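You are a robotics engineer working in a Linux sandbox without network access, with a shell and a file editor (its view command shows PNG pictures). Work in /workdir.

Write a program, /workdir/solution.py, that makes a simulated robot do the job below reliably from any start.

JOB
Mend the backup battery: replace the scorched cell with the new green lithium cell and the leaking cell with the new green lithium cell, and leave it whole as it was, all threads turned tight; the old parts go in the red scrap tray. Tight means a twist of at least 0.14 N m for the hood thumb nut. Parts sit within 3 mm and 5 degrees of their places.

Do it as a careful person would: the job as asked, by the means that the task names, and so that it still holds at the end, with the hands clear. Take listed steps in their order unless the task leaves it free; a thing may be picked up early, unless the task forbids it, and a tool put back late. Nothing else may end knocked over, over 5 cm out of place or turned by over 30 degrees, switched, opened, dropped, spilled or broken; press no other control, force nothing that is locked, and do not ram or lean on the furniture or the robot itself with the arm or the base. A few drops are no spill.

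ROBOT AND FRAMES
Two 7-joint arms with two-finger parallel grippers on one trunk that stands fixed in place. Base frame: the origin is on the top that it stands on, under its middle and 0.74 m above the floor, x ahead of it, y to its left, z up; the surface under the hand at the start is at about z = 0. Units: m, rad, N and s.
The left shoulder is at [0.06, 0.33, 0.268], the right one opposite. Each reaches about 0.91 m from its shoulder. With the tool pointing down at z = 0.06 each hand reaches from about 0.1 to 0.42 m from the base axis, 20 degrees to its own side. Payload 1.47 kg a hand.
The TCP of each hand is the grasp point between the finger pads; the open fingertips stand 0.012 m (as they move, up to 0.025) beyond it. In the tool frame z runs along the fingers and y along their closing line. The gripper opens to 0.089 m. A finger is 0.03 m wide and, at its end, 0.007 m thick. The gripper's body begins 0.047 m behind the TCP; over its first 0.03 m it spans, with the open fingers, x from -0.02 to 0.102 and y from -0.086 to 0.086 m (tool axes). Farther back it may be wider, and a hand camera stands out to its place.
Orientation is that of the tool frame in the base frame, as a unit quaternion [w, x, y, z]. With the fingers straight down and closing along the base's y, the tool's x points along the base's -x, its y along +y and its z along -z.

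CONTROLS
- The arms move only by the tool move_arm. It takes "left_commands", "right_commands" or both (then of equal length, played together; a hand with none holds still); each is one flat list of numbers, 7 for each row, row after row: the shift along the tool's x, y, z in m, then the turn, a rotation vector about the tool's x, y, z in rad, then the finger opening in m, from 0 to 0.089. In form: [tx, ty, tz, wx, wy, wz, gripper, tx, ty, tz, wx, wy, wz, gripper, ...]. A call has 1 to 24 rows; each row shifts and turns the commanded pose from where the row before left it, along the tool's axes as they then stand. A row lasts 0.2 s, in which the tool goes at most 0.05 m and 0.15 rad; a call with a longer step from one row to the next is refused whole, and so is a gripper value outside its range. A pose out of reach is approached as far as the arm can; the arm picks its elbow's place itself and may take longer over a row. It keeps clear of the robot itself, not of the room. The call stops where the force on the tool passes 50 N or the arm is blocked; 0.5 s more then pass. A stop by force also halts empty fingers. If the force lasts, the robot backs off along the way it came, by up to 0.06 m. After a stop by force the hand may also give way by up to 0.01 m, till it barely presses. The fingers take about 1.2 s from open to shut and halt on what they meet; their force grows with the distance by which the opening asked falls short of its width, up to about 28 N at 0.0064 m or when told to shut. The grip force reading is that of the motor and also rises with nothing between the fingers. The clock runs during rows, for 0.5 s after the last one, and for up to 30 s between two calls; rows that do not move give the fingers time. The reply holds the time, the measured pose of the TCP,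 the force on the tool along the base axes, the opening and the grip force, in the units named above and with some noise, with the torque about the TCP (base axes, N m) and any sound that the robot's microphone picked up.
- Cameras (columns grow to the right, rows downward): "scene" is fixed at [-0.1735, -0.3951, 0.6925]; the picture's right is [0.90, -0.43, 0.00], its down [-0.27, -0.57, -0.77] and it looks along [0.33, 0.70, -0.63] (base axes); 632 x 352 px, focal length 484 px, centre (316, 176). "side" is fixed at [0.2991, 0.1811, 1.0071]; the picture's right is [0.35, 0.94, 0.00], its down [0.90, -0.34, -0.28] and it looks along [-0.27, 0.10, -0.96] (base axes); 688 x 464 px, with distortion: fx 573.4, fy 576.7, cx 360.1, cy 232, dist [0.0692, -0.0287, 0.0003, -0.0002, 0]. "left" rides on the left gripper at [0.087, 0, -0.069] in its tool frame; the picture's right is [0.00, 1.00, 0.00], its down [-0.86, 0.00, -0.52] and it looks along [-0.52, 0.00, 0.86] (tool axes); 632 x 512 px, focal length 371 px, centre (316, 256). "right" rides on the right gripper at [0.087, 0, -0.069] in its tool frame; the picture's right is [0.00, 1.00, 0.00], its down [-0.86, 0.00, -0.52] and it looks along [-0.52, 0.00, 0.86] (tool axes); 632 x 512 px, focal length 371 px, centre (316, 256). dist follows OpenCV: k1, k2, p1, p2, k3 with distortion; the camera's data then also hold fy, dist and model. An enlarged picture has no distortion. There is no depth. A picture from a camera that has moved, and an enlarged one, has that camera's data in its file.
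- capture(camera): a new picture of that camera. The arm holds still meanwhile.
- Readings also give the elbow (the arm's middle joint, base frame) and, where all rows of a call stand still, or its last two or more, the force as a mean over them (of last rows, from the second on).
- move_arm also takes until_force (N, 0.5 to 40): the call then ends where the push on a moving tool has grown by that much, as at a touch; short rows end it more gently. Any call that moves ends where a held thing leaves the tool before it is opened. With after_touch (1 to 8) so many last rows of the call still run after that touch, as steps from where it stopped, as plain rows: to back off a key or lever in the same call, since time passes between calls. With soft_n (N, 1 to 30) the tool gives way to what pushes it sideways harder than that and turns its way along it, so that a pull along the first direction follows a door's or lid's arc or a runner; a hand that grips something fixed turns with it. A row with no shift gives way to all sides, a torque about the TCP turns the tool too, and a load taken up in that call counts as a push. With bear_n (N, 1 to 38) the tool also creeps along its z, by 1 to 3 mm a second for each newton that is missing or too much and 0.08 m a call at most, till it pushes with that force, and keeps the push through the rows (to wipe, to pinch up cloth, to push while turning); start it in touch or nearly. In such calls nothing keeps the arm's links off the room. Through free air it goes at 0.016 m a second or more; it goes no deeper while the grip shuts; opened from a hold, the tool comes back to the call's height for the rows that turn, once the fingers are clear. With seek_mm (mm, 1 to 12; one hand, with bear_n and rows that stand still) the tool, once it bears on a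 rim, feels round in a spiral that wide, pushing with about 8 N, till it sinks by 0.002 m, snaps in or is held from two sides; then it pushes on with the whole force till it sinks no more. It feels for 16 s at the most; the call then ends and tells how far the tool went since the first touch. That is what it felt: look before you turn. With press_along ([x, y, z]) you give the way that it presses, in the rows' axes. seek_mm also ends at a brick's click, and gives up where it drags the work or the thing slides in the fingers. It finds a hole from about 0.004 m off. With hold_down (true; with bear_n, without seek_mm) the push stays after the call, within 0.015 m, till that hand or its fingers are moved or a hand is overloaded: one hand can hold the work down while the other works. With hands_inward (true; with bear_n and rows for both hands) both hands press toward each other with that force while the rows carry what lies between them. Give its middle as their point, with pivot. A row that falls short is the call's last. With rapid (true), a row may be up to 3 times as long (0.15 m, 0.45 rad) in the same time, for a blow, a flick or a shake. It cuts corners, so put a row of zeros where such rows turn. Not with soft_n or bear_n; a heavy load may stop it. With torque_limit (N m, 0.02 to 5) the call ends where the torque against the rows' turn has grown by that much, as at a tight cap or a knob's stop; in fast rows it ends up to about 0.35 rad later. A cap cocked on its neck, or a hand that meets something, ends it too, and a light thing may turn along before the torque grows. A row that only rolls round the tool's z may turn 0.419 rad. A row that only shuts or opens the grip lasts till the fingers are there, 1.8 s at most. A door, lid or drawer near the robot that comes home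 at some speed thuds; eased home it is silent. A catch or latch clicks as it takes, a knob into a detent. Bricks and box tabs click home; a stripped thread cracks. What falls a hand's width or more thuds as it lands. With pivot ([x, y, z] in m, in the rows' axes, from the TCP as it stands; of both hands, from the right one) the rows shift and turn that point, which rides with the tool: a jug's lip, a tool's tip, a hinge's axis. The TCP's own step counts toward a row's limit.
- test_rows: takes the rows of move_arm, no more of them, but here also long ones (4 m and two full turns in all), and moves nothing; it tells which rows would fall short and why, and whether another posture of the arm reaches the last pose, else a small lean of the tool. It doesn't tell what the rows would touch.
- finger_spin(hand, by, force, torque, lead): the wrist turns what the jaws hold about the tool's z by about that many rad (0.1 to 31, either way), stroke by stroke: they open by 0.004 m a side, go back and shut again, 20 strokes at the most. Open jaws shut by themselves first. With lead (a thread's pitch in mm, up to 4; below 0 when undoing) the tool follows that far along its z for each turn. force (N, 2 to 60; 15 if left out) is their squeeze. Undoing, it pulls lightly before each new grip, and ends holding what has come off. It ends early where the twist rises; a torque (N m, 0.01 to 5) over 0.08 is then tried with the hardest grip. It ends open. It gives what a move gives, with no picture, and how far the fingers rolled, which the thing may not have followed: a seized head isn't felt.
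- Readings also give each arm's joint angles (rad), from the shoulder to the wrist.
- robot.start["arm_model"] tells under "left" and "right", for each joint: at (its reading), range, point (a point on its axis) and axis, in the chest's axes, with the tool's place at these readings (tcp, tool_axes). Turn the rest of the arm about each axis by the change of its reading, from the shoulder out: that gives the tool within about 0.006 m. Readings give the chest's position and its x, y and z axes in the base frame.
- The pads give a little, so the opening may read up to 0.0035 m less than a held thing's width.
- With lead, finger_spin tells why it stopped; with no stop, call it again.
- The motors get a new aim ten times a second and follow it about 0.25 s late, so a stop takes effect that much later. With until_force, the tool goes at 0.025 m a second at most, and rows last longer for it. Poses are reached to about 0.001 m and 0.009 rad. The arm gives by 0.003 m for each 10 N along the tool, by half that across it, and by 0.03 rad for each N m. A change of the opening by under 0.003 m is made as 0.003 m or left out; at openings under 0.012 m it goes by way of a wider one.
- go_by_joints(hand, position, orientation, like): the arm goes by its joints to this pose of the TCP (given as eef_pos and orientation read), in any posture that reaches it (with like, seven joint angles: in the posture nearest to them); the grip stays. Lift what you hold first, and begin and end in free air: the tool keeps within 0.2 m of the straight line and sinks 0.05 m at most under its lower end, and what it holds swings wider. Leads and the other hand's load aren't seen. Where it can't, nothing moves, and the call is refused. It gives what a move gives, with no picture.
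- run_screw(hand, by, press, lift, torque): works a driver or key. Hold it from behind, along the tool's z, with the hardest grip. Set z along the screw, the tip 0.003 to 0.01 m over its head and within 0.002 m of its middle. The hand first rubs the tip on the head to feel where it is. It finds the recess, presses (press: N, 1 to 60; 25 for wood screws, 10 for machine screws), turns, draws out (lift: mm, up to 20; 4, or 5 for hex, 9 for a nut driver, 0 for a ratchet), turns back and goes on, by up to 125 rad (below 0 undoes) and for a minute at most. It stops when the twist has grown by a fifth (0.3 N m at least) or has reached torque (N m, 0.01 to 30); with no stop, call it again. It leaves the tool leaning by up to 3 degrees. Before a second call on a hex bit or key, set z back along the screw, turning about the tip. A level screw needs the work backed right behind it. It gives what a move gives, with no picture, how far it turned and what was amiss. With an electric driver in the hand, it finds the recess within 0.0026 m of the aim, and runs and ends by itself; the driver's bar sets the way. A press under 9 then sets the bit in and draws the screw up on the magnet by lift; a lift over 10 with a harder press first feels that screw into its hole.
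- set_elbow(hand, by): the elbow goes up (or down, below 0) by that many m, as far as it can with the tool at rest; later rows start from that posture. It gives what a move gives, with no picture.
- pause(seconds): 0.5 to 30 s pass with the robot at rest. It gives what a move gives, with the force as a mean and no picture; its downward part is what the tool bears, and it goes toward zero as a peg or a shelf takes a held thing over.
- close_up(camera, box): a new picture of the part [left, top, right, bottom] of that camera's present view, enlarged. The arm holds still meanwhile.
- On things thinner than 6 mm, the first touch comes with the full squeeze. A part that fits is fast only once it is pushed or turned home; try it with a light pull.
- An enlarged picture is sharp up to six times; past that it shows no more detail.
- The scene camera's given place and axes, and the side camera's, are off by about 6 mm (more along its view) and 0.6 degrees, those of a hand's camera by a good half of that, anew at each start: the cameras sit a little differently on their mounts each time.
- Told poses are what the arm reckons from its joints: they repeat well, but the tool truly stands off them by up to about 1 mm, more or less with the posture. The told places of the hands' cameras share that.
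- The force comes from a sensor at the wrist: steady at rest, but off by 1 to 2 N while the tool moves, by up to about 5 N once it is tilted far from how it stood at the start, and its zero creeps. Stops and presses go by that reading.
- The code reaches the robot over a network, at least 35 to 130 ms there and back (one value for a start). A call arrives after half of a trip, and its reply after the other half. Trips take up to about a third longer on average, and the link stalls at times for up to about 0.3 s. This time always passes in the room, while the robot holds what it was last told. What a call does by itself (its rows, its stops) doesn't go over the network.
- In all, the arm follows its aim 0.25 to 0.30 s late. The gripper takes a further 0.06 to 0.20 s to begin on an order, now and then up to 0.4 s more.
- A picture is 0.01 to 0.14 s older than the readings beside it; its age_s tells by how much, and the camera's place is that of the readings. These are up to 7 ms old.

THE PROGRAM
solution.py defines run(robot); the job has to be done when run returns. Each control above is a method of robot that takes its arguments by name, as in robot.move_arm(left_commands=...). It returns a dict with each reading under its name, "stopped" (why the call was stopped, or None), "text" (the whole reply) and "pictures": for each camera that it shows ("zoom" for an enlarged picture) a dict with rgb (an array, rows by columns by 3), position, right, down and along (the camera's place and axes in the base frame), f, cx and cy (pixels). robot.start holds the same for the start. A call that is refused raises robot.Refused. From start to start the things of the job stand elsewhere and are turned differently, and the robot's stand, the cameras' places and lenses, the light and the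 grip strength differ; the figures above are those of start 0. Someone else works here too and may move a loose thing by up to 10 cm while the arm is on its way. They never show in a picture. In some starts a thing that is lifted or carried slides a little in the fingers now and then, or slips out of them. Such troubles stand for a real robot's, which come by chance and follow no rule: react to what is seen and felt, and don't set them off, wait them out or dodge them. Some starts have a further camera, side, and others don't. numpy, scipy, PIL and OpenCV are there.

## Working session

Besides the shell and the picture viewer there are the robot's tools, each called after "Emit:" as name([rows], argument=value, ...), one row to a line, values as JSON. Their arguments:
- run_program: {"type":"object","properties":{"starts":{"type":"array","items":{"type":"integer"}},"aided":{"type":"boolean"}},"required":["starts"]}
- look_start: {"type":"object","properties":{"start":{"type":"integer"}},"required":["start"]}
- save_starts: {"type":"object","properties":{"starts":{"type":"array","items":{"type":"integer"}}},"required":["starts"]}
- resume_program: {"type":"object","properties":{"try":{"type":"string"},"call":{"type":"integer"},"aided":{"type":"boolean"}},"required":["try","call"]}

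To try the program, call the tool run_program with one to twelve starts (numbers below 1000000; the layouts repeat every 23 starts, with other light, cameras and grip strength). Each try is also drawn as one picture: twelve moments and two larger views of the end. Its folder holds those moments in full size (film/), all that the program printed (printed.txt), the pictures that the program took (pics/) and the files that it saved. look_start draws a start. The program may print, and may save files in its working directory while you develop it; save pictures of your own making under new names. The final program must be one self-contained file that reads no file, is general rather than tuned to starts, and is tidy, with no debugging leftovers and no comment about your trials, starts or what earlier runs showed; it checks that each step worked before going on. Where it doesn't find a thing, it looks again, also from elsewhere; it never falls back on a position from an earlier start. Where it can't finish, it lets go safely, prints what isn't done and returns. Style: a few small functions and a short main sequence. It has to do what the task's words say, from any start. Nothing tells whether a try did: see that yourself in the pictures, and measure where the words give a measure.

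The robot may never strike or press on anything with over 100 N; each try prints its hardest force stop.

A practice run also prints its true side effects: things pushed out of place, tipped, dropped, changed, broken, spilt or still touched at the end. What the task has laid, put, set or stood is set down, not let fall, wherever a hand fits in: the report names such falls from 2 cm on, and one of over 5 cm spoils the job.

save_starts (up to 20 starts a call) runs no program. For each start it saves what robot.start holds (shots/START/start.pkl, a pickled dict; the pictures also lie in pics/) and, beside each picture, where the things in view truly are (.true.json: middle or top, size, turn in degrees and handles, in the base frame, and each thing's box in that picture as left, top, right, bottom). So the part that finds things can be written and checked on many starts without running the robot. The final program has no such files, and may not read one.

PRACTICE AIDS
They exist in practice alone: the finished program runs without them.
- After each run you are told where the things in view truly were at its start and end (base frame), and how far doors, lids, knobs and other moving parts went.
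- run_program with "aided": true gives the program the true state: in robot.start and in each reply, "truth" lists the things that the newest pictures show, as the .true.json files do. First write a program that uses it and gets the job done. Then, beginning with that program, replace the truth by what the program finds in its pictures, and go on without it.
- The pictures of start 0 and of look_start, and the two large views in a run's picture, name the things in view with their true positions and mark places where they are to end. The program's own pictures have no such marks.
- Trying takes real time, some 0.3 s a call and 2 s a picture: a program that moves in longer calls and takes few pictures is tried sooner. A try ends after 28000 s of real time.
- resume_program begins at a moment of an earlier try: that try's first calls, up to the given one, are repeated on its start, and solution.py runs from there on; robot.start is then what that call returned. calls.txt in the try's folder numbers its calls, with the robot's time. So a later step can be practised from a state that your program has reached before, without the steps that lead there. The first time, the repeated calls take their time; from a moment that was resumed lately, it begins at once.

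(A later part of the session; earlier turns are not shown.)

```bash
cd /workdir; cat > /tmp/list.py <<'E'
import pickle,json,glob
for s in range(23):
    d=pickle.load(open(f'shots/{s}/start.pkl','rb'))
    th={}
    print('==',s,'L',d['left_eef_pos'],d['left_orientation'],'R',d['right_eef_pos'],d['right_orientation'],d['chest position'],list(d['pictures']))
    for f in glob.glob(f'shots/{s}/pics/*.true.json'):
        for t in json.load(open(f))['things']:
            if 'centre' in t: th[(t['name'],tuple(t['centre']))]=t
    for k in sorted(th):
        t=th[k]
        if k[0] in('red contact board','grey battery hood'):continue
        print('   ',k[0],t['centre'],t.get('size'),t.get('yaw'),t.get('tilt') or '')
E
python3 /tmp/list.py
```

```text
== 0 L [0.3168, 0.4458, 0.2639] [0.0, -0.002, 1.0, -0.001] R [0.3156, 0.0538, 0.3711] [0.001, -0.002, 1.0, -0.002] [0.0001, 0.0001, 0.2682] ['scene', 'right', 'left', 'side']
    backup battery base [0.161, 0.168, 0.054] [0.176, 0.064, 0.107] -100.0 
    battery leaflet [0.428, 0.209, 0.133] [0.42, 0.193, 0.265] -91.0 
    blue cloth [0.43, 0.525, 0.022] None None 
    green lithium cell [0.131, 0.492, 0.033] [0.018, 0.018, 0.065] -34.0 
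    green lithium cell [0.207, 0.379, 0.033] [0.018, 0.018, 0.065] 14.0 
    hood thumb nut [0.148, 0.095, 0.1] [0.022, 0.022, 0.013] -100.0 
    hood thumb nut [0.174, 0.241, 0.1] [0.022, 0.022, 0.013] -100.0 
    new cell holder [0.225, 0.473, 0.01] [0.1, 0.06, 0.02] -83.0 
    red scrap tray [0.232, -0.02, 0.014] [0.11, 0.13, 0.028] -94.0 
    relay box [0.228, -0.198, 0.013] [0.052, 0.078, 0.026] -90.0 
    six pole terminal [0.188, 0.302, 0.011] [0.034, 0.015, 0.022] -92.0 
    teal t-shirt [0.479, -0.183, 0.035] None None 
== 1 L [0.4546, 0.4767, 0.344] [0.0, 0.0, 1.0, 0.0] R [0.3894, -0.0403, 0.3239] [0.0, 0.0, 1.0, 0.0] [-0.0, 0.0001, 0.268] ['scene', 'right', 'left', 'side']
    backup battery base [0.28, 0.077, 0.054] [0.176, 0.064, 0.107] -66.0 
    battery leaflet [0.493, 0.104, 0.133] [0.42, 0.193, 0.265] -89.0 
    blue cloth [0.431, 0.425, 0.022] None None 
    green lithium cell [0.182, 0.297, 0.039] [0.018, 0.018, 0.065] -64.0 
    green lithium cell [0.235, 0.388, 0.033] [0.018, 0.018, 0.065] -23.0 
    green lithium cell [0.261, 0.118, 0.043] [0.018, 0.018, 0.065] -66.0 
    green lithium cell [0.286, 0.064, 0.043] [0.018, 0.018, 0.065] -66.0 
    hood thumb nut [0.249, 0.145, 0.1] [0.022, 0.022, 0.013] -66.0 
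    hood thumb nut [0.31, 0.01, 0.1] [0.022, 0.022, 0.013] -66.0 
    leaking cell [0.298, 0.036, 0.043] [0.018, 0.018, 0.065] -66.0 
    red scrap tray [0.264, -0.127, 0.014] [0.11, 0.13, 0.028] -83.0 
    relay box [0.228, -0.298, 0.013] [0.052, 0.078, 0.026] -90.0 
    scorched cell [0.274, 0.091, 0.043] [0.018, 0.018, 0.065] -66.0 
    teal t-shirt [0.479, -0.283, 0.035] None None 
== 2 L [0.3331, 0.5083, 0.3478] [0.0, 0.0, 1.0, 0.0] R [0.3881, 0.0543, 0.2732] [0.001, 0.0, 1.0, -0.001] [0.0002, -0.0001, 0.2681] ['scene', 'right', 'left', 'side']
    backup battery base [0.13, 0.164, 0.054] [0.176, 0.064, 0.107] -124.0 
    battery leaflet [0.429, 0.158, 0.133] [0.42, 0.193, 0.265] -97.0 
    blue cloth [0.43, 0.525, 0.022] None None 
    green lithium cell [0.122, 0.152, 0.043] [0.018, 0.018, 0.065] -124.0 
    green lithium cell [0.156, 0.201, 0.043] [0.018, 0.018, 0.065] -124.0 
    green lithium cell [0.235, 0.429, 0.033] [0.018, 0.018, 0.065] 74.0 
    green lithium cell [0.25, 0.497, 0.033] [0.018, 0.018, 0.065] 134.0 
    hood thumb nut [0.089, 0.103, 0.1] [0.022, 0.022, 0.013] -124.0 
    hood thumb nut [0.172, 0.225, 0.1] [0.022, 0.022, 0.013] -124.0 
    leaking cell [0.105, 0.127, 0.043] [0.018, 0.018, 0.065] -124.0 
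    new cell holder [0.166, 0.405, 0.01] [0.1, 0.06, 0.02] -68.0 
    red scrap tray [0.193, -0.03, 0.014] [0.11, 0.13, 0.028] -80.0 
    scorched cell [0.139, 0.176, 0.043] [0.018, 0.018, 0.065] -124.0 
    teal t-shirt [0.479, -0.183, 0.035] None None 
== 3 L [0.3747, 0.5178, 0.3067] [0.0, 0.0, 1.0, 0.0] R [0.3899, 0.0371, 0.3064] [0.0, -0.001, 1.0, 0.0] [0.0001, 0.0001, 0.2681] ['scene', 'right', 'left', 'side']
    backup battery base [0.317, 0.258, 0.054] [0.176, 0.064, 0.107] -94.0 
    battery leaflet [0.48, 0.21, 0.133] [0.42, 0.193, 0.265] -89.0 
    blue cloth [0.43, 0.525, 0.022] None None 
    green lithium cell [0.186, 0.469, 0.039] [0.018, 0.018, 0.065] -100.0 
    green lithium cell [0.234, 0.374, 0.033] [0.018, 0.018, 0.065] -132.0 
    green lithium cell [0.316, 0.243, 0.043] [0.018, 0.018, 0.065] -94.0 
    green lithium cell [0.321, 0.303, 0.043] [0.018, 0.018, 0.065] -94.0 
    hood thumb nut [0.312, 0.184, 0.1] [0.022, 0.022, 0.013] -94.0 
    hood thumb nut [0.323, 0.332, 0.1] [0.022, 0.022, 0.013] -94.0 
    leaking cell [0.314, 0.213, 0.043] [0.018, 0.018, 0.065] -94.0 
    red scrap tray [0.247, 0.013, 0.014] [0.11, 0.13, 0.028] -52.0 
    scorched cell [0.319, 0.273, 0.043] [0.018, 0.018, 0.065] -94.0 
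    teal t-shirt [0.479, -0.183, 0.035] None None 
== 4 L [0.3533, 0.3857, 0.3459] [0.0, 0.0, 1.0, 0.001] R [0.3875, 0.0533, 0.3189] [0.0, -0.001, 1.0, 0.0] [-0.0, 0.0, 0.268] ['scene', 'right', 'left', 'side']
    backup battery base [0.302, 0.164, 0.054] [0.176, 0.064, 0.107] -113.0 
    battery leaflet [0.504, 0.09, 0.133] [0.42, 0.193, 0.265] -88.0 
    blue cloth [0.43, 0.425, 0.022] None None 
    green lithium cell [0.179, 0.318, 0.039] [0.018, 0.018, 0.065] -107.0 
    green lithium cell [0.235, 0.285, 0.033] [0.018, 0.018, 0.065] -89.0 
    green lithium cell [0.296, 0.15, 0.043] [0.018, 0.018, 0.065] -113.0 
    green lithium cell [0.319, 0.206, 0.043] [0.018, 0.018, 0.065] -113.0 
    hood thumb nut [0.273, 0.096, 0.1] [0.022, 0.022, 0.013] -113.0 
    hood thumb nut [0.33, 0.232, 0.1] [0.022, 0.022, 0.013] -113.0 
    leaking cell [0.284, 0.122, 0.043] [0.018, 0.018, 0.065] -113.0 
    red scrap tray [0.217, -0.063, 0.014] [0.11, 0.13, 0.028] -168.0 
    scorched cell [0.308, 0.178, 0.043] [0.018, 0.018, 0.065] -113.0 
    six pole terminal [0.188, 0.202, 0.011] [0.034, 0.015, 0.022] -92.0 
== 5 L [0.3621, 0.47, 0.3518] [0.0, 0.0, 1.0, 0.0] R [0.389, 0.0415, 0.3003] [0.0, 0.0, 1.0, 0.0] [0.0001, 0.0001, 0.2681] ['scene', 'right', 'left', 'side']
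    backup battery base [0.145, 0.067, 0.054] [0.176, 0.064, 0.107] -86.0 
    battery leaflet [0.415, 0.077, 0.133] [0.42, 0.193, 0.265] -99.0 
    blue cloth [0.431, 0.425, 0.022] None None 
    green lithium cell [0.221, 0.272, 0.033] [0.018, 0.018, 0.065] 22.0 
    green lithium cell [0.271, 0.304, 0.009] [0.018, 0.018, 0.065] -97.0 90
    hood thumb nut [0.14, 0.141, 0.1] [0.022, 0.022, 0.013] -86.0 
    hood thumb nut [0.15, -0.006, 0.1] [0.022, 0.022, 0.013] -86.0 
    leaking cell [0.148, 0.022, 0.043] [0.018, 0.018, 0.065] -86.0 
    new cell holder [0.198, 0.361, 0.01] [0.1, 0.06, 0.02] -87.0 
    red scrap tray [0.16, -0.132, 0.014] [0.11, 0.13, 0.028] -79.0 
    scorched cell [0.144, 0.082, 0.043] [0.018, 0.018, 0.065] -86.0 
    six pole terminal [0.188, 0.202, 0.011] [0.034, 0.015, 0.022] -92.0 
    teal t-shirt [0.479, -0.283, 0.035] None None 
== 6 L [0.3233, 0.4248, 0.3584] [0.0, -0.001, 1.0, 0.0] R [0.4626, 0.0096, 0.3563] [0.001, -0.002, 1.0, -0.002] [0.0001, -0.0001, 0.2681] ['scene', 'right', 'left', 'side']
    backup battery base [0.259, 0.248, 0.054] [0.176, 0.064, 0.107] -92.0 
    battery leaflet [0.482, 0.2, 0.133] [0.42, 0.193, 0.265] -96.0 
    blue cloth [0.43, 0.525, 0.022] None None 
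    green lithium cell [0.119, 0.514, 0.009] [0.018, 0.018, 0.065] 68.0 90
    green lithium cell [0.227, 0.385, 0.033] [0.018, 0.018, 0.065] -119.0 
    green lithium cell [0.259, 0.233, 0.043] [0.018, 0.018, 0.065] -92.0 
    green lithium cell [0.261, 0.293, 0.043] [0.018, 0.018, 0.065] -92.0 
    hood thumb nut [0.257, 0.174, 0.1] [0.022, 0.022, 0.013] -92.0 
    hood thumb nut [0.262, 0.322, 0.1] [0.022, 0.022, 0.013] -92.0 
    leaking cell [0.258, 0.203, 0.043] [0.018, 0.018, 0.065] -92.0 
    new cell holder [0.169, 0.439, 0.01] [0.1, 0.06, 0.02] -107.0 
    scorched cell [0.26, 0.263, 0.043] [0.018, 0.018, 0.065] -92.0 
    teal t-shirt [0.479, -0.183, 0.035] None None 
== 7 L [0.3933, 0.4605, 0.2795] [0.0, 0.0, 1.0, -0.001] R [0.4616, 0.033, 0.3038] [0.0, 0.0, 1.0, 0.0] [0.0, 0.0, 0.268] ['scene', 'right', 'left', 'side']
    backup battery base [0.313, 0.306, 0.054] [0.176, 0.064, 0.107] -95.0 
    battery leaflet [0.5, 0.192, 0.133] [0.42, 0.193, 0.265] -94.0 
    blue cloth [0.43, 0.525, 0.022] None None 
    green lithium cell [0.139, 0.492, 0.033] [0.018, 0.018, 0.065] 23.0 
    green lithium cell [0.259, 0.429, 0.009] [0.018, 0.018, 0.065] 127.0 90
    green lithium cell [0.312, 0.291, 0.043] [0.018, 0.018, 0.065] -95.0 
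    green lithium cell [0.316, 0.351, 0.043] [0.018, 0.018, 0.065] -95.0 
    hood thumb nut [0.307, 0.232, 0.1] [0.022, 0.022, 0.013] -95.0 
    hood thumb nut [0.319, 0.38, 0.1] [0.022, 0.022, 0.013] -95.0 
    new cell holder [0.198, 0.42, 0.01] [0.1, 0.06, 0.02] -92.0 
    red scrap tray [0.247, 0.032, 0.014] [0.11, 0.13, 0.028] 161.0 
    scorched cell [0.314, 0.321, 0.043] [0.018, 0.018, 0.065] -95.0 
    teal t-shirt [0.479, -0.183, 0.035] None None 
== 8 L [0.3862, 0.4561, 0.3206] [0.0, -0.001, 1.0, 0.0] R [0.4999, 0.0461, 0.2698] [0.0, -0.001, 1.0, 0.0] [0.0, -0.0, 0.2678] ['scene', 'right', 'left', 'side']
    backup battery base [0.286, 0.42, 0.054] [0.176, 0.064, 0.107] -79.0 
    battery leaflet [0.474, 0.155, 0.133] [0.42, 0.193, 0.265] -85.0 
    blue cloth [0.43, 0.525, 0.022] None None 
    green lithium cell [0.153, 0.492, 0.033] [0.018, 0.018, 0.065] 146.0 
    green lithium cell [0.181, 0.372, 0.039] [0.018, 0.018, 0.065] -134.0 
    green lithium cell [0.277, 0.464, 0.043] [0.018, 0.018, 0.065] -79.0 
    green lithium cell [0.289, 0.405, 0.043] [0.018, 0.018, 0.065] -79.0 
    hood thumb nut [0.272, 0.493, 0.1] [0.022, 0.022, 0.013] -79.0 
    hood thumb nut [0.301, 0.347, 0.1] [0.022, 0.022, 0.013] -79.0 
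    leaking cell [0.295, 0.376, 0.043] [0.018, 0.018, 0.065] -79.0 
    new cell holder [0.181, 0.419, 0.01] [0.1, 0.06, 0.02] -89.0 
    scorched cell [0.283, 0.435, 0.043] [0.018, 0.018, 0.065] -79.0 
    teal t-shirt [0.479, -0.183, 0.035] None None 
== 9 L [0.3849, 0.5118, 0.3089] [0.0, -0.001, 1.0, 0.0] R [0.4613, 0.0344, 0.2629] [0.0, -0.001, 1.0, 0.001] [0.0001, -0.0001, 0.2679] ['scene', 'right', 'left', 'side']
    backup battery base [0.083, 0.149, 0.054] [0.176, 0.064, 0.107] -106.0 
    battery leaflet [0.5, 0.107, 0.133] [0.42, 0.193, 0.265] -94.0 
    blue cloth [0.43, 0.475, 0.022] None None 
    green lithium cell [0.079, 0.135, 0.043] [0.018, 0.018, 0.065] -106.0 
    green lithium cell [0.095, 0.193, 0.043] [0.018, 0.018, 0.065] -106.0 
    green lithium cell [0.189, 0.41, 0.039] [0.018, 0.018, 0.065] -130.0 
    green lithium cell [0.235, 0.35, 0.033] [0.018, 0.018, 0.065] 143.0 
    hood thumb nut [0.063, 0.078, 0.1] [0.022, 0.022, 0.013] -106.0 
    hood thumb nut [0.103, 0.221, 0.1] [0.022, 0.022, 0.013] -106.0 
    leaking cell [0.071, 0.106, 0.043] [0.018, 0.018, 0.065] -106.0 
    new cell holder [0.167, 0.4, 0.01] [0.1, 0.06, 0.02] -81.0 
    red scrap tray [0.268, -0.038, 0.014] [0.11, 0.13, 0.028] -112.0 
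    scorched cell [0.087, 0.164, 0.043] [0.018, 0.018, 0.065] -106.0 
    teal t-shirt [0.479, -0.233, 0.035] None None 
== 10 L [0.4172, 0.4835, 0.3121] [0.0, 0.0, 1.0, 0.0] R [0.3907, 0.0268, 0.3675] [0.0, 0.0, 1.0, 0.0] [0.0001, -0.0, 0.268] ['scene', 'right', 'left', 'side']
    backup battery base [0.278, 0.198, 0.054] [0.176, 0.064, 0.107] -88.0 
    battery leaflet [0.491, 0.161, 0.133] [0.42, 0.193, 0.265] -98.0 
    blue cloth [0.43, 0.525, 0.022] None None 
    green lithium cell [0.183, 0.368, 0.033] [0.018, 0.018, 0.065] 21.0 
    green lithium cell [0.232, 0.414, 0.033] [0.018, 0.018, 0.065] 15.0 
    green lithium cell [0.276, 0.243, 0.043] [0.018, 0.018, 0.065] -88.0 
    green lithium cell [0.279, 0.183, 0.043] [0.018, 0.018, 0.065] -88.0 
    hood thumb nut [0.275, 0.272, 0.1] [0.022, 0.022, 0.013] -88.0 
    hood thumb nut [0.281, 0.124, 0.1] [0.022, 0.022, 0.013] -88.0 
    leaking cell [0.28, 0.153, 0.043] [0.018, 0.018, 0.065] -88.0 
    new cell holder [0.166, 0.469, 0.01] [0.1, 0.06, 0.02] -98.0 
    scorched cell [0.277, 0.213, 0.043] [0.018, 0.018, 0.065] -88.0 
    teal t-shirt [0.479, -0.183, 0.035] None None 
== 11 L [0.4037, 0.5103, 0.3491] [0.0, 0.0, 1.0, 0.0] R [0.3887, 0.0441, 0.2789] [0.0, -0.001, 1.0, 0.0] [-0.0001, -0.0, 0.2681] ['scene', 'right', 'left', 'side']
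    backup battery base [0.191, 0.165, 0.054] [0.176, 0.064, 0.107] -95.0 
    battery leaflet [0.472, 0.161, 0.133] [0.42, 0.193, 0.265] -104.0 
    blue cloth [0.43, 0.525, 0.022] None None 
    green lithium cell [0.181, 0.496, 0.033] [0.018, 0.018, 0.065] -46.0 
    green lithium cell [0.195, 0.21, 0.043] [0.018, 0.018, 0.065] -95.0 
    green lithium cell [0.206, 0.443, 0.039] [0.018, 0.018, 0.065] -56.0 
    hood thumb nut [0.184, 0.092, 0.1] [0.022, 0.022, 0.013] -95.0 
    hood thumb nut [0.198, 0.239, 0.1] [0.022, 0.022, 0.013] -95.0 
    new cell holder [0.21, 0.395, 0.01] [0.1, 0.06, 0.02] -72.0 
    red scrap tray [0.196, -0.011, 0.014] [0.11, 0.13, 0.028] -103.0 
    relay box [0.228, -0.198, 0.013] [0.052, 0.078, 0.026] -90.0 
    six pole terminal [0.188, 0.302, 0.011] [0.034, 0.015, 0.022] -92.0 
    teal t-shirt [0.479, -0.183, 0.035] None None 
== 12 L [0.3956, 0.4305, 0.365] [0.001, 0.0, 1.0, 0.0] R [0.39, 0.0307, 0.3535] [0.001, -0.001, 1.0, -0.001] [0.0, 0.0, 0.2679] ['scene', 'right', 'left', 'side']
    backup battery base [0.271, 0.179, 0.054] [0.176, 0.064, 0.107] -110.0 
    battery leaflet [0.51, 0.18, 0.133] [0.42, 0.193, 0.265] -90.0 
    blue cloth [0.43, 0.525, 0.022] None None 
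    green lithium cell [0.158, 0.46, 0.039] [0.018, 0.018, 0.065] 12.0 
    green lithium cell [0.237, 0.467, 0.033] [0.018, 0.018, 0.065] -37.0 
    green lithium cell [0.266, 0.165, 0.043] [0.018, 0.018, 0.065] -110.0 
    green lithium cell [0.287, 0.221, 0.043] [0.018, 0.018, 0.065] -110.0 
    hood thumb nut [0.246, 0.11, 0.1] [0.022, 0.022, 0.013] -110.0 
    hood thumb nut [0.297, 0.249, 0.1] [0.022, 0.022, 0.013] -110.0 
    leaking cell [0.256, 0.137, 0.043] [0.018, 0.018, 0.065] -110.0 
    new cell holder [0.175, 0.425, 0.01] [0.1, 0.06, 0.02] -102.0 
    red scrap tray [0.224, -0.002, 0.014] [0.11, 0.13, 0.028] -98.0 
    scorched cell [0.277, 0.193, 0.043] [0.018, 0.018, 0.065] -110.0 
    teal t-shirt [0.479, -0.183, 0.035] None None 
== 13 L [0.186, 0.7104, 0.3604] [0.0, 0.0, 1.0, 0.0] R [0.3883, 0.0503, 0.2906] [0.0, -0.001, 1.0, 0.001] [-0.0001, -0.0001, 0.2682] ['scene', 'right', 'left', 'side']
    backup battery base [0.272, 0.181, 0.054] [0.176, 0.064, 0.107] -53.0 
    battery leaflet [0.491, 0.188, 0.133] [0.42, 0.193, 0.265] -92.0 
    green lithium cell [0.145, 0.495, 0.033] [0.018, 0.018, 0.065] 104.0 
    green lithium cell [0.224, 0.42, 0.033] [0.018, 0.018, 0.065] 68.0 
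    green lithium cell [0.245, 0.217, 0.043] [0.018, 0.018, 0.065] -53.0 
    green lithium cell [0.281, 0.169, 0.043] [0.018, 0.018, 0.065] -53.0 
    hood thumb nut [0.227, 0.24, 0.1] [0.022, 0.022, 0.013] -53.0 
    hood thumb nut [0.316, 0.121, 0.1] [0.022, 0.022, 0.013] -53.0 
    leaking cell [0.299, 0.145, 0.043] [0.018, 0.018, 0.065] -53.0 
    red scrap tray [0.189, -0.031, 0.014] [0.11, 0.13, 0.028] -112.0 
    relay box [0.228, -0.198, 0.013] [0.052, 0.078, 0.026] -90.0 
    scorched cell [0.263, 0.193, 0.043] [0.018, 0.018, 0.065] -53.0 
    six pole terminal [0.188, 0.302, 0.011] [0.034, 0.015, 0.022] -92.0 
    teal t-shirt [0.479, -0.183, 0.035] None None 
== 14 L [0.3187, 0.4228, 0.3727] [0.001, 0.0, 1.0, 0.0] R [0.4627, 0.0085, 0.3225] [0.0, 0.0, 1.0, 0.0] [0.0001, -0.0001, 0.268] ['scene', 'right', 'left', 'side']
    backup battery base [0.222, 0.178, 0.054] [0.176, 0.064, 0.107] -64.0 
    battery leaflet [0.467, 0.191, 0.133] [0.42, 0.193, 0.265] -90.0 
    blue cloth [0.431, 0.525, 0.022] None None 
    green lithium cell [0.153, 0.415, 0.039] [0.018, 0.018, 0.065] 163.0 
    green lithium cell [0.202, 0.219, 0.043] [0.018, 0.018, 0.065] -64.0 
    green lithium cell [0.229, 0.165, 0.043] [0.018, 0.018, 0.065] -64.0 
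    green lithium cell [0.238, 0.422, 0.033] [0.018, 0.018, 0.065] -40.0 
    hood thumb nut [0.189, 0.245, 0.1] [0.022, 0.022, 0.013] -64.0 
    hood thumb nut [0.255, 0.112, 0.1] [0.022, 0.022, 0.013] -64.0 
    leaking cell [0.242, 0.138, 0.043] [0.018, 0.018, 0.065] -64.0 
    new cell holder [0.177, 0.408, 0.01] [0.1, 0.06, 0.02] -85.0 
    scorched cell [0.216, 0.192, 0.043] [0.018, 0.018, 0.065] -64.0 
    teal t-shirt [0.479, -0.183, 0.035] None None 
== 15 L [0.4282, 0.4494, 0.3192] [0.001, -0.001, 1.0, 0.0] R [0.5006, -0.0333, 0.2971] [0.0, 0.0, 1.0, 0.0] [-0.0, -0.0001, 0.268] ['scene', 'right', 'left', 'side']
    backup battery base [0.281, 0.09, 0.054] [0.176, 0.064, 0.107] -72.0 
    battery leaflet [0.478, 0.089, 0.133] [0.42, 0.193, 0.265] -95.0 
    blue cloth [0.43, 0.425, 0.022] None None 
    green lithium cell [0.15, 0.251, 0.009] [0.018, 0.018, 0.065] -79.0 90
    green lithium cell [0.25, 0.392, 0.009] [0.018, 0.018, 0.065] 165.0 90
    green lithium cell [0.267, 0.133, 0.043] [0.018, 0.018, 0.065] -72.0 
    green lithium cell [0.286, 0.076, 0.043] [0.018, 0.018, 0.065] -72.0 
    hood thumb nut [0.258, 0.161, 0.1] [0.022, 0.022, 0.013] -72.0 
    hood thumb nut [0.304, 0.02, 0.1] [0.022, 0.022, 0.013] -72.0 
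    leaking cell [0.295, 0.047, 0.043] [0.018, 0.018, 0.065] -72.0 
    new cell holder [0.216, 0.309, 0.01] [0.1, 0.06, 0.02] -96.0 
    red scrap tray [0.236, -0.091, 0.014] [0.11, 0.13, 0.028] -93.0 
    scorched cell [0.276, 0.105, 0.043] [0.018, 0.018, 0.065] -72.0 
    teal t-shirt [0.479, -0.283, 0.035] None None 
== 16 L [0.4062, 0.4282, 0.3199] [0.0, -0.001, 1.0, 0.0] R [0.4544, 0.085, 0.292] [-0.001, 0.0, 1.0, 0.0] [0.0001, -0.0002, 0.2681] ['scene', 'right', 'left', 'side']
    backup battery base [0.301, 0.161, 0.054] [0.176, 0.064, 0.107] -86.0 
    battery leaflet [0.521, 0.102, 0.133] [0.42, 0.193, 0.265] -89.0 
    blue cloth [0.43, 0.475, 0.022] None None 
    green lithium cell [0.171, 0.361, 0.039] [0.018, 0.018, 0.065] -110.0 
    green lithium cell [0.243, 0.435, 0.009] [0.018, 0.018, 0.065] 116.0 90
    green lithium cell [0.298, 0.206, 0.043] [0.018, 0.018, 0.065] -86.0 
    hood thumb nut [0.296, 0.235, 0.1] [0.022, 0.022, 0.013] -86.0 
    hood thumb nut [0.305, 0.087, 0.1] [0.022, 0.022, 0.013] -86.0 
    new cell holder [0.181, 0.402, 0.01] [0.1, 0.06, 0.02] -64.0 
    red scrap tray [0.161, 0.002, 0.014] [0.11, 0.13, 0.028] -173.0 
    scorched cell [0.3, 0.176, 0.043] [0.018, 0.018, 0.065] -86.0 
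    six pole terminal [0.188, 0.252, 0.011] [0.034, 0.015, 0.022] -92.0 
    teal t-shirt [0.479, -0.233, 0.035] None None 
== 17 L [0.4177, 0.4591, 0.36] [-0.002, 0.001, 1.0, 0.0] R [0.4619, 0.0359, 0.2673] [0.0, 0.001, 1.0, -0.001] [0.0001, 0.0001, 0.2681] ['scene', 'right', 'left', 'side']
    backup battery base [0.288, 0.159, 0.054] [0.176, 0.064, 0.107] -91.0 
    battery leaflet [0.438, 0.059, 0.133] [0.42, 0.193, 0.265] -90.0 
    blue cloth [0.43, 0.425, 0.022] None None 
    green lithium cell [0.192, 0.228, 0.009] [0.018, 0.018, 0.065] 118.0 90
    green lithium cell [0.241, 0.288, 0.009] [0.018, 0.018, 0.065] 16.0 90
    hood thumb nut [0.287, 0.085, 0.1] [0.022, 0.022, 0.013] -91.0 
    hood thumb nut [0.289, 0.233, 0.1] [0.022, 0.022, 0.013] -91.0 
    new cell holder [0.209, 0.365, 0.01] [0.1, 0.06, 0.02] -74.0 
    red scrap tray [0.135, -0.041, 0.014] [0.11, 0.13, 0.028] 4.0 
    six pole terminal [0.192, 0.194, 0.011] [0.034, 0.015, 0.022] -95.0 
    teal t-shirt [0.479, -0.283, 0.035] None None 
== 18 L [0.3652, 0.3892, 0.3528] [0.0, 0.0, 1.0, 0.0] R [0.3835, 0.0783, 0.3075] [0.0, -0.001, 1.0, 0.0] [-0.0, 0.0001, 0.2682] ['scene', 'right', 'left', 'side']
    backup battery base [0.111, 0.163, 0.054] [0.176, 0.064, 0.107] -114.0 
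    battery leaflet [0.464, 0.165, 0.133] [0.42, 0.193, 0.265] -94.0 
    blue cloth [0.43, 0.525, 0.022] None None 
    green lithium cell [0.105, 0.149, 0.043] [0.018, 0.018, 0.065] -114.0 
    green lithium cell [0.111, 0.462, 0.009] [0.018, 0.018, 0.065] 85.0 90
    green lithium cell [0.129, 0.204, 0.043] [0.018, 0.018, 0.065] -114.0 
    green lithium cell [0.236, 0.473, 0.033] [0.018, 0.018, 0.065] 112.0 
    hood thumb nut [0.081, 0.095, 0.1] [0.022, 0.022, 0.013] -114.0 
    hood thumb nut [0.141, 0.231, 0.1] [0.022, 0.022, 0.013] -114.0 
    leaking cell [0.092, 0.122, 0.043] [0.018, 0.018, 0.065] -114.0 
    red scrap tray [0.203, -0.029, 0.014] [0.11, 0.13, 0.028] -93.0 
    scorched cell [0.117, 0.177, 0.043] [0.018, 0.018, 0.065] -114.0 
    teal t-shirt [0.479, -0.183, 0.035] None None 
== 19 L [0.4066, 0.431, 0.3664] [0.0, 0.0, 1.0, 0.0] R [0.4626, 0.0071, 0.263] [0.001, -0.001, 1.0, 0.0] [0.0001, 0.0001, 0.2679] ['scene', 'right', 'left', 'side']
    backup battery base [0.253, 0.174, 0.054] [0.176, 0.064, 0.107] -130.0 
    battery leaflet [0.471, 0.156, 0.133] [0.42, 0.193, 0.265] -89.0 
    blue cloth [0.43, 0.525, 0.022] None None 
    green lithium cell [0.154, 0.515, 0.009] [0.018, 0.018, 0.065] 9.0 90
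    green lithium cell [0.206, 0.369, 0.033] [0.018, 0.018, 0.065] -16.0 
    green lithium cell [0.243, 0.163, 0.043] [0.018, 0.018, 0.065] -130.0 
    green lithium cell [0.282, 0.209, 0.043] [0.018, 0.018, 0.065] -130.0 
    hood thumb nut [0.205, 0.118, 0.1] [0.022, 0.022, 0.013] -130.0 
    hood thumb nut [0.301, 0.231, 0.1] [0.022, 0.022, 0.013] -130.0 
    leaking cell [0.224, 0.14, 0.043] [0.018, 0.018, 0.065] -130.0 
    red scrap tray [0.166, -0.03, 0.014] [0.11, 0.13, 0.028] -78.0 
    scorched cell [0.262, 0.186, 0.043] [0.018, 0.018, 0.065] -130.0 
    teal t-shirt [0.479, -0.183, 0.035] None None 
== 20 L [0.3514, 0.5317, 0.2854] [0.0, 0.0, 1.0, 0.0] R [0.3872, 0.0601, 0.3384] [0.0, 0.0, 1.0, 0.0] [0.0001, -0.0, 0.268] ['scene', 'right', 'left', 'side']
    backup battery base [0.143, 0.078, 0.054] [0.176, 0.064, 0.107] -75.0 
    battery leaflet [0.449, 0.075, 0.133] [0.42, 0.193, 0.265] -95.0 
    blue cloth [0.43, 0.425, 0.022] None None 
    green lithium cell [0.131, 0.121, 0.043] [0.018, 0.018, 0.065] -75.0 
    green lithium cell [0.147, 0.063, 0.043] [0.018, 0.018, 0.065] -75.0 
    green lithium cell [0.161, 0.286, 0.039] [0.018, 0.018, 0.065] -3.0 
    green lithium cell [0.237, 0.385, 0.033] [0.018, 0.018, 0.065] -30.0 
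    hood thumb nut [0.124, 0.149, 0.1] [0.022, 0.022, 0.013] -75.0 
    hood thumb nut [0.162, 0.006, 0.1] [0.022, 0.022, 0.013] -75.0 
    leaking cell [0.154, 0.034, 0.043] [0.018, 0.018, 0.065] -75.0 
    new cell holder [0.174, 0.337, 0.01] [0.1, 0.06, 0.02] -78.0 
    scorched cell [0.139, 0.092, 0.043] [0.018, 0.018, 0.065] -75.0 
    six pole terminal [0.188, 0.202, 0.011] [0.034, 0.015, 0.022] -92.0 
== 21 L [0.3966, 0.4787, 0.2702] [0.0, -0.001, 1.0, 0.0] R [0.3893, 0.0471, 0.2979] [0.0, 0.0, 1.0, 0.0] [0.0001, 0.0001, 0.268] ['scene', 'right', 'left', 'side']
    backup battery base [0.111, 0.162, 0.054] [0.176, 0.064, 0.107] -81.0 
    battery leaflet [0.448, 0.078, 0.133] [0.42, 0.193, 0.265] -85.0 
    blue cloth [0.43, 0.425, 0.022] None None 
    green lithium cell [0.104, 0.207, 0.043] [0.018, 0.018, 0.065] -81.0 
    green lithium cell [0.113, 0.147, 0.043] [0.018, 0.018, 0.065] -81.0 
    green lithium cell [0.226, 0.397, 0.033] [0.018, 0.018, 0.065] 171.0 
    green lithium cell [0.227, 0.279, 0.033] [0.018, 0.018, 0.065] 66.0 
    hood thumb nut [0.1, 0.235, 0.1] [0.022, 0.022, 0.013] -81.0 
    hood thumb nut [0.122, 0.089, 0.1] [0.022, 0.022, 0.013] -81.0 
    leaking cell [0.118, 0.118, 0.043] [0.018, 0.018, 0.065] -81.0 
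    red scrap tray [0.221, -0.12, 0.014] [0.11, 0.13, 0.028] -28.0 
    scorched cell [0.109, 0.177, 0.043] [0.018, 0.018, 0.065] -81.0 
    six pole terminal [0.188, 0.202, 0.011] [0.034, 0.015, 0.022] -92.0 
== 22 L [0.4634, 0.4558, 0.3165] [0.001, 0.001, 1.0, 0.0] R [0.5399, -0.0043, 0.2777] [0.0, -0.001, 1.0, 0.0] [-0.0, 0.0001, 0.268] ['scene', 'right', 'left', 'side']
    backup battery base [0.278, 0.083, 0.054] [0.176, 0.064, 0.107] -82.0 
    battery leaflet [0.448, 0.048, 0.133] [0.42, 0.193, 0.265] -90.0 
    blue cloth [0.43, 0.425, 0.022] None None 
    green lithium cell [0.13, 0.259, 0.009] [0.018, 0.018, 0.065] -84.0 90
    green lithium cell [0.261, 0.347, 0.009] [0.018, 0.018, 0.065] -91.0 90
    hood thumb nut [0.268, 0.157, 0.1] [0.022, 0.022, 0.013] -82.0 
    hood thumb nut [0.288, 0.01, 0.1] [0.022, 0.022, 0.013] -82.0 
    new cell holder [0.198, 0.304, 0.01] [0.1, 0.06, 0.02] -91.0 
    teal t-shirt [0.479, -0.283, 0.035] None None 
```

```bash
cd /workdir; python3 -c "
import pickle,cv2,numpy as np
ims=[]
for s in range(23):
    d=pickle.load(open(f'shots/{s}/start.pkl','rb'))
    p=d['pictures']['scene']
    im=p['rgb'][...,::-1].copy()
    print(s,im.shape,p['position'],p['along'],p['f'], {c:(q['rgb'].shape,q['f']) for c,q in d['pictures'].items() if c!='scene'})
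    im=cv2.resize(im,(632,352))
    cv2.putText(im,str(s),(5,25),0,1,(0,255,255),2)
    ims.append(im)
ims.append(ims[0]*0)
for k in range(2):
    cv2.imwrite(f'/tmp/m{k}.png',np.vstack([np.hstack(ims[k*12+i*3:k*12+i*3+3]) for i in range(4)]))
"
```

```text
0 (352, 632, 3) [-0.1735 -0.3951  0.6925] [ 0.332   0.6984 -0.6341] 483.6 {'right': ((512, 632, 3), 371.3), 'left': ((512, 632, 3), 371.3), 'side': ((464, 688, 3), 573.4)}
1 (352, 632, 3) [-0.1965 -0.338   0.8309] [ 0.5333  0.5045 -0.6791] 448.4 {'right': ((512, 632, 3), 371.3), 'left': ((512, 632, 3), 371.3), 'side': ((464, 688, 3), 625.1)}
2 (352, 632, 3) [ 0.4046 -0.4054  0.6687] [-0.3304  0.6386 -0.6951] 427.1 {'right': ((512, 632, 3), 371.3), 'left': ((512, 632, 3), 371.3), 'side': ((464, 688, 3), 536.2)}
3 (352, 632, 3) [-0.2581  0.7845  0.5725] [ 0.6585 -0.5748 -0.4858] 483.6 {'right': ((512, 632, 3), 371.3), 'left': ((512, 632, 3), 371.3), 'side': ((464, 688, 3), 625.1)}
4 (352, 632, 3) [-0.0113  0.7858  0.5618] [ 0.3223 -0.8046 -0.4988] 481.6 {'right': ((512, 632, 3), 371.3), 'left': ((512, 632, 3), 371.3), 'side': ((464, 688, 3), 546.3)}
5 (352, 632, 3) [-0.7071 -0.4705  0.822 ] [ 0.6927  0.5014 -0.5184] 483.6 {'right': ((512, 632, 3), 371.3), 'left': ((512, 632, 3), 371.3), 'side': ((464, 688, 3), 625.1)}
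6 (352, 632, 3) [-0.1204  0.9556  0.5215] [ 0.3857 -0.7965 -0.4657] 405.0 {'right': ((512, 632, 3), 371.3), 'left': ((512, 632, 3), 371.3), 'side': ((464, 688, 3), 625.1)}
7 (352, 632, 3) [-0.1508  1.2398  0.7564] [ 0.2893 -0.8118 -0.5073] 483.6 {'right': ((512, 632, 3), 371.3), 'left': ((512, 632, 3), 371.3), 'side': ((464, 688, 3), 625.1)}
8 (352, 632, 3) [-0.5139  1.0528  0.5165] [ 0.6616 -0.6808 -0.3142] 483.6 {'right': ((512, 632, 3), 371.3), 'left': ((512, 632, 3), 371.3), 'side': ((464, 688, 3), 499.4)}
9 (352, 632, 3) [-0.6288  1.1195  0.381 ] [ 0.6511 -0.743  -0.1551] 483.6 {'right': ((512, 632, 3), 371.3), 'left': ((512, 632, 3), 371.3), 'side': ((464, 688, 3), 418.9)}
10 (352, 632, 3) [-0.0629  0.9879  0.3573] [ 0.3649 -0.9044 -0.221 ] 483.6 {'right': ((512, 632, 3), 371.3), 'left': ((512, 632, 3), 371.3), 'side': ((464, 688, 3), 625.1)}
11 (352, 632, 3) [0.1971 1.049  0.3512] [-0.0132 -0.9697 -0.2441] 483.6 {'right': ((512, 632, 3), 371.3), 'left': ((512, 632, 3), 371.3), 'side': ((464, 688, 3), 581.0)}
12 (352, 632, 3) [-0.1064  1.0272  0.9222] [ 0.3354 -0.6757 -0.6564] 483.6 {'right': ((512, 632, 3), 371.3), 'left': ((512, 632, 3), 371.3), 'side': ((464, 688, 3), 625.1)}
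13 (352, 632, 3) [0.4488 0.9344 0.7702] [-0.3061 -0.7009 -0.6442] 483.6 {'right': ((512, 632, 3), 371.3), 'left': ((512, 632, 3), 371.3), 'side': ((464, 688, 3), 598.2)}
14 (352, 632, 3) [-0.1339 -0.3983  0.6254] [ 0.4354  0.7192 -0.5415] 444.5 {'right': ((512, 632, 3), 371.3), 'left': ((512, 632, 3), 371.3), 'side': ((464, 688, 3), 625.1)}
15 (352, 632, 3) [-0.2783 -0.3354  0.6052] [ 0.5856  0.6006 -0.5444] 440.2 {'right': ((512, 632, 3), 371.3), 'left': ((512, 632, 3), 371.3), 'side': ((464, 688, 3), 538.3)}
16 (352, 632, 3) [-0.2459  1.1538  0.654 ] [ 0.4422 -0.7904 -0.4239] 483.6 {'right': ((512, 632, 3), 371.3), 'left': ((512, 632, 3), 371.3), 'side': ((464, 688, 3), 509.6)}
17 (352, 632, 3) [-0.1188 -0.3002  0.7746] [ 0.4022  0.5728 -0.7142] 357.9 {'right': ((512, 632, 3), 371.3), 'left': ((512, 632, 3), 371.3), 'side': ((464, 688, 3), 625.1)}
18 (352, 632, 3) [-0.0994  0.021   0.7815] [ 0.4105  0.1429 -0.9006] 210.1 {'right': ((512, 632, 3), 371.3), 'left': ((512, 632, 3), 371.3), 'side': ((464, 688, 3), 495.9)}
19 (352, 632, 3) [-0.0991  0.0231  0.7824] [ 0.4174  0.1589 -0.8947] 231.6 {'right': ((512, 632, 3), 371.3), 'left': ((512, 632, 3), 371.3), 'side': ((464, 688, 3), 625.1)}
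20 (352, 632, 3) [-0.2914 -0.2822  0.7883] [ 0.5018  0.5053 -0.7021] 421.6 {'right': ((512, 632, 3), 371.3), 'left': ((512, 632, 3), 371.3), 'side': ((464, 688, 3), 625.1)}
21 (352, 632, 3) [0.3582 0.9332 0.5071] [-0.2552 -0.8755 -0.4103] 483.6 {'right': ((512, 632, 3), 371.3), 'left': ((512, 632, 3), 371.3), 'side': ((464, 688, 3), 529.7)}
22 (352, 632, 3) [-0.0998  0.0274  0.7833] [ 0.4171  0.19   -0.8888] 261.8 {'right': ((512, 632, 3), 371.3), 'left': ((512, 632, 3), 371.3), 'side': ((464, 688, 3), 625.1)}
```

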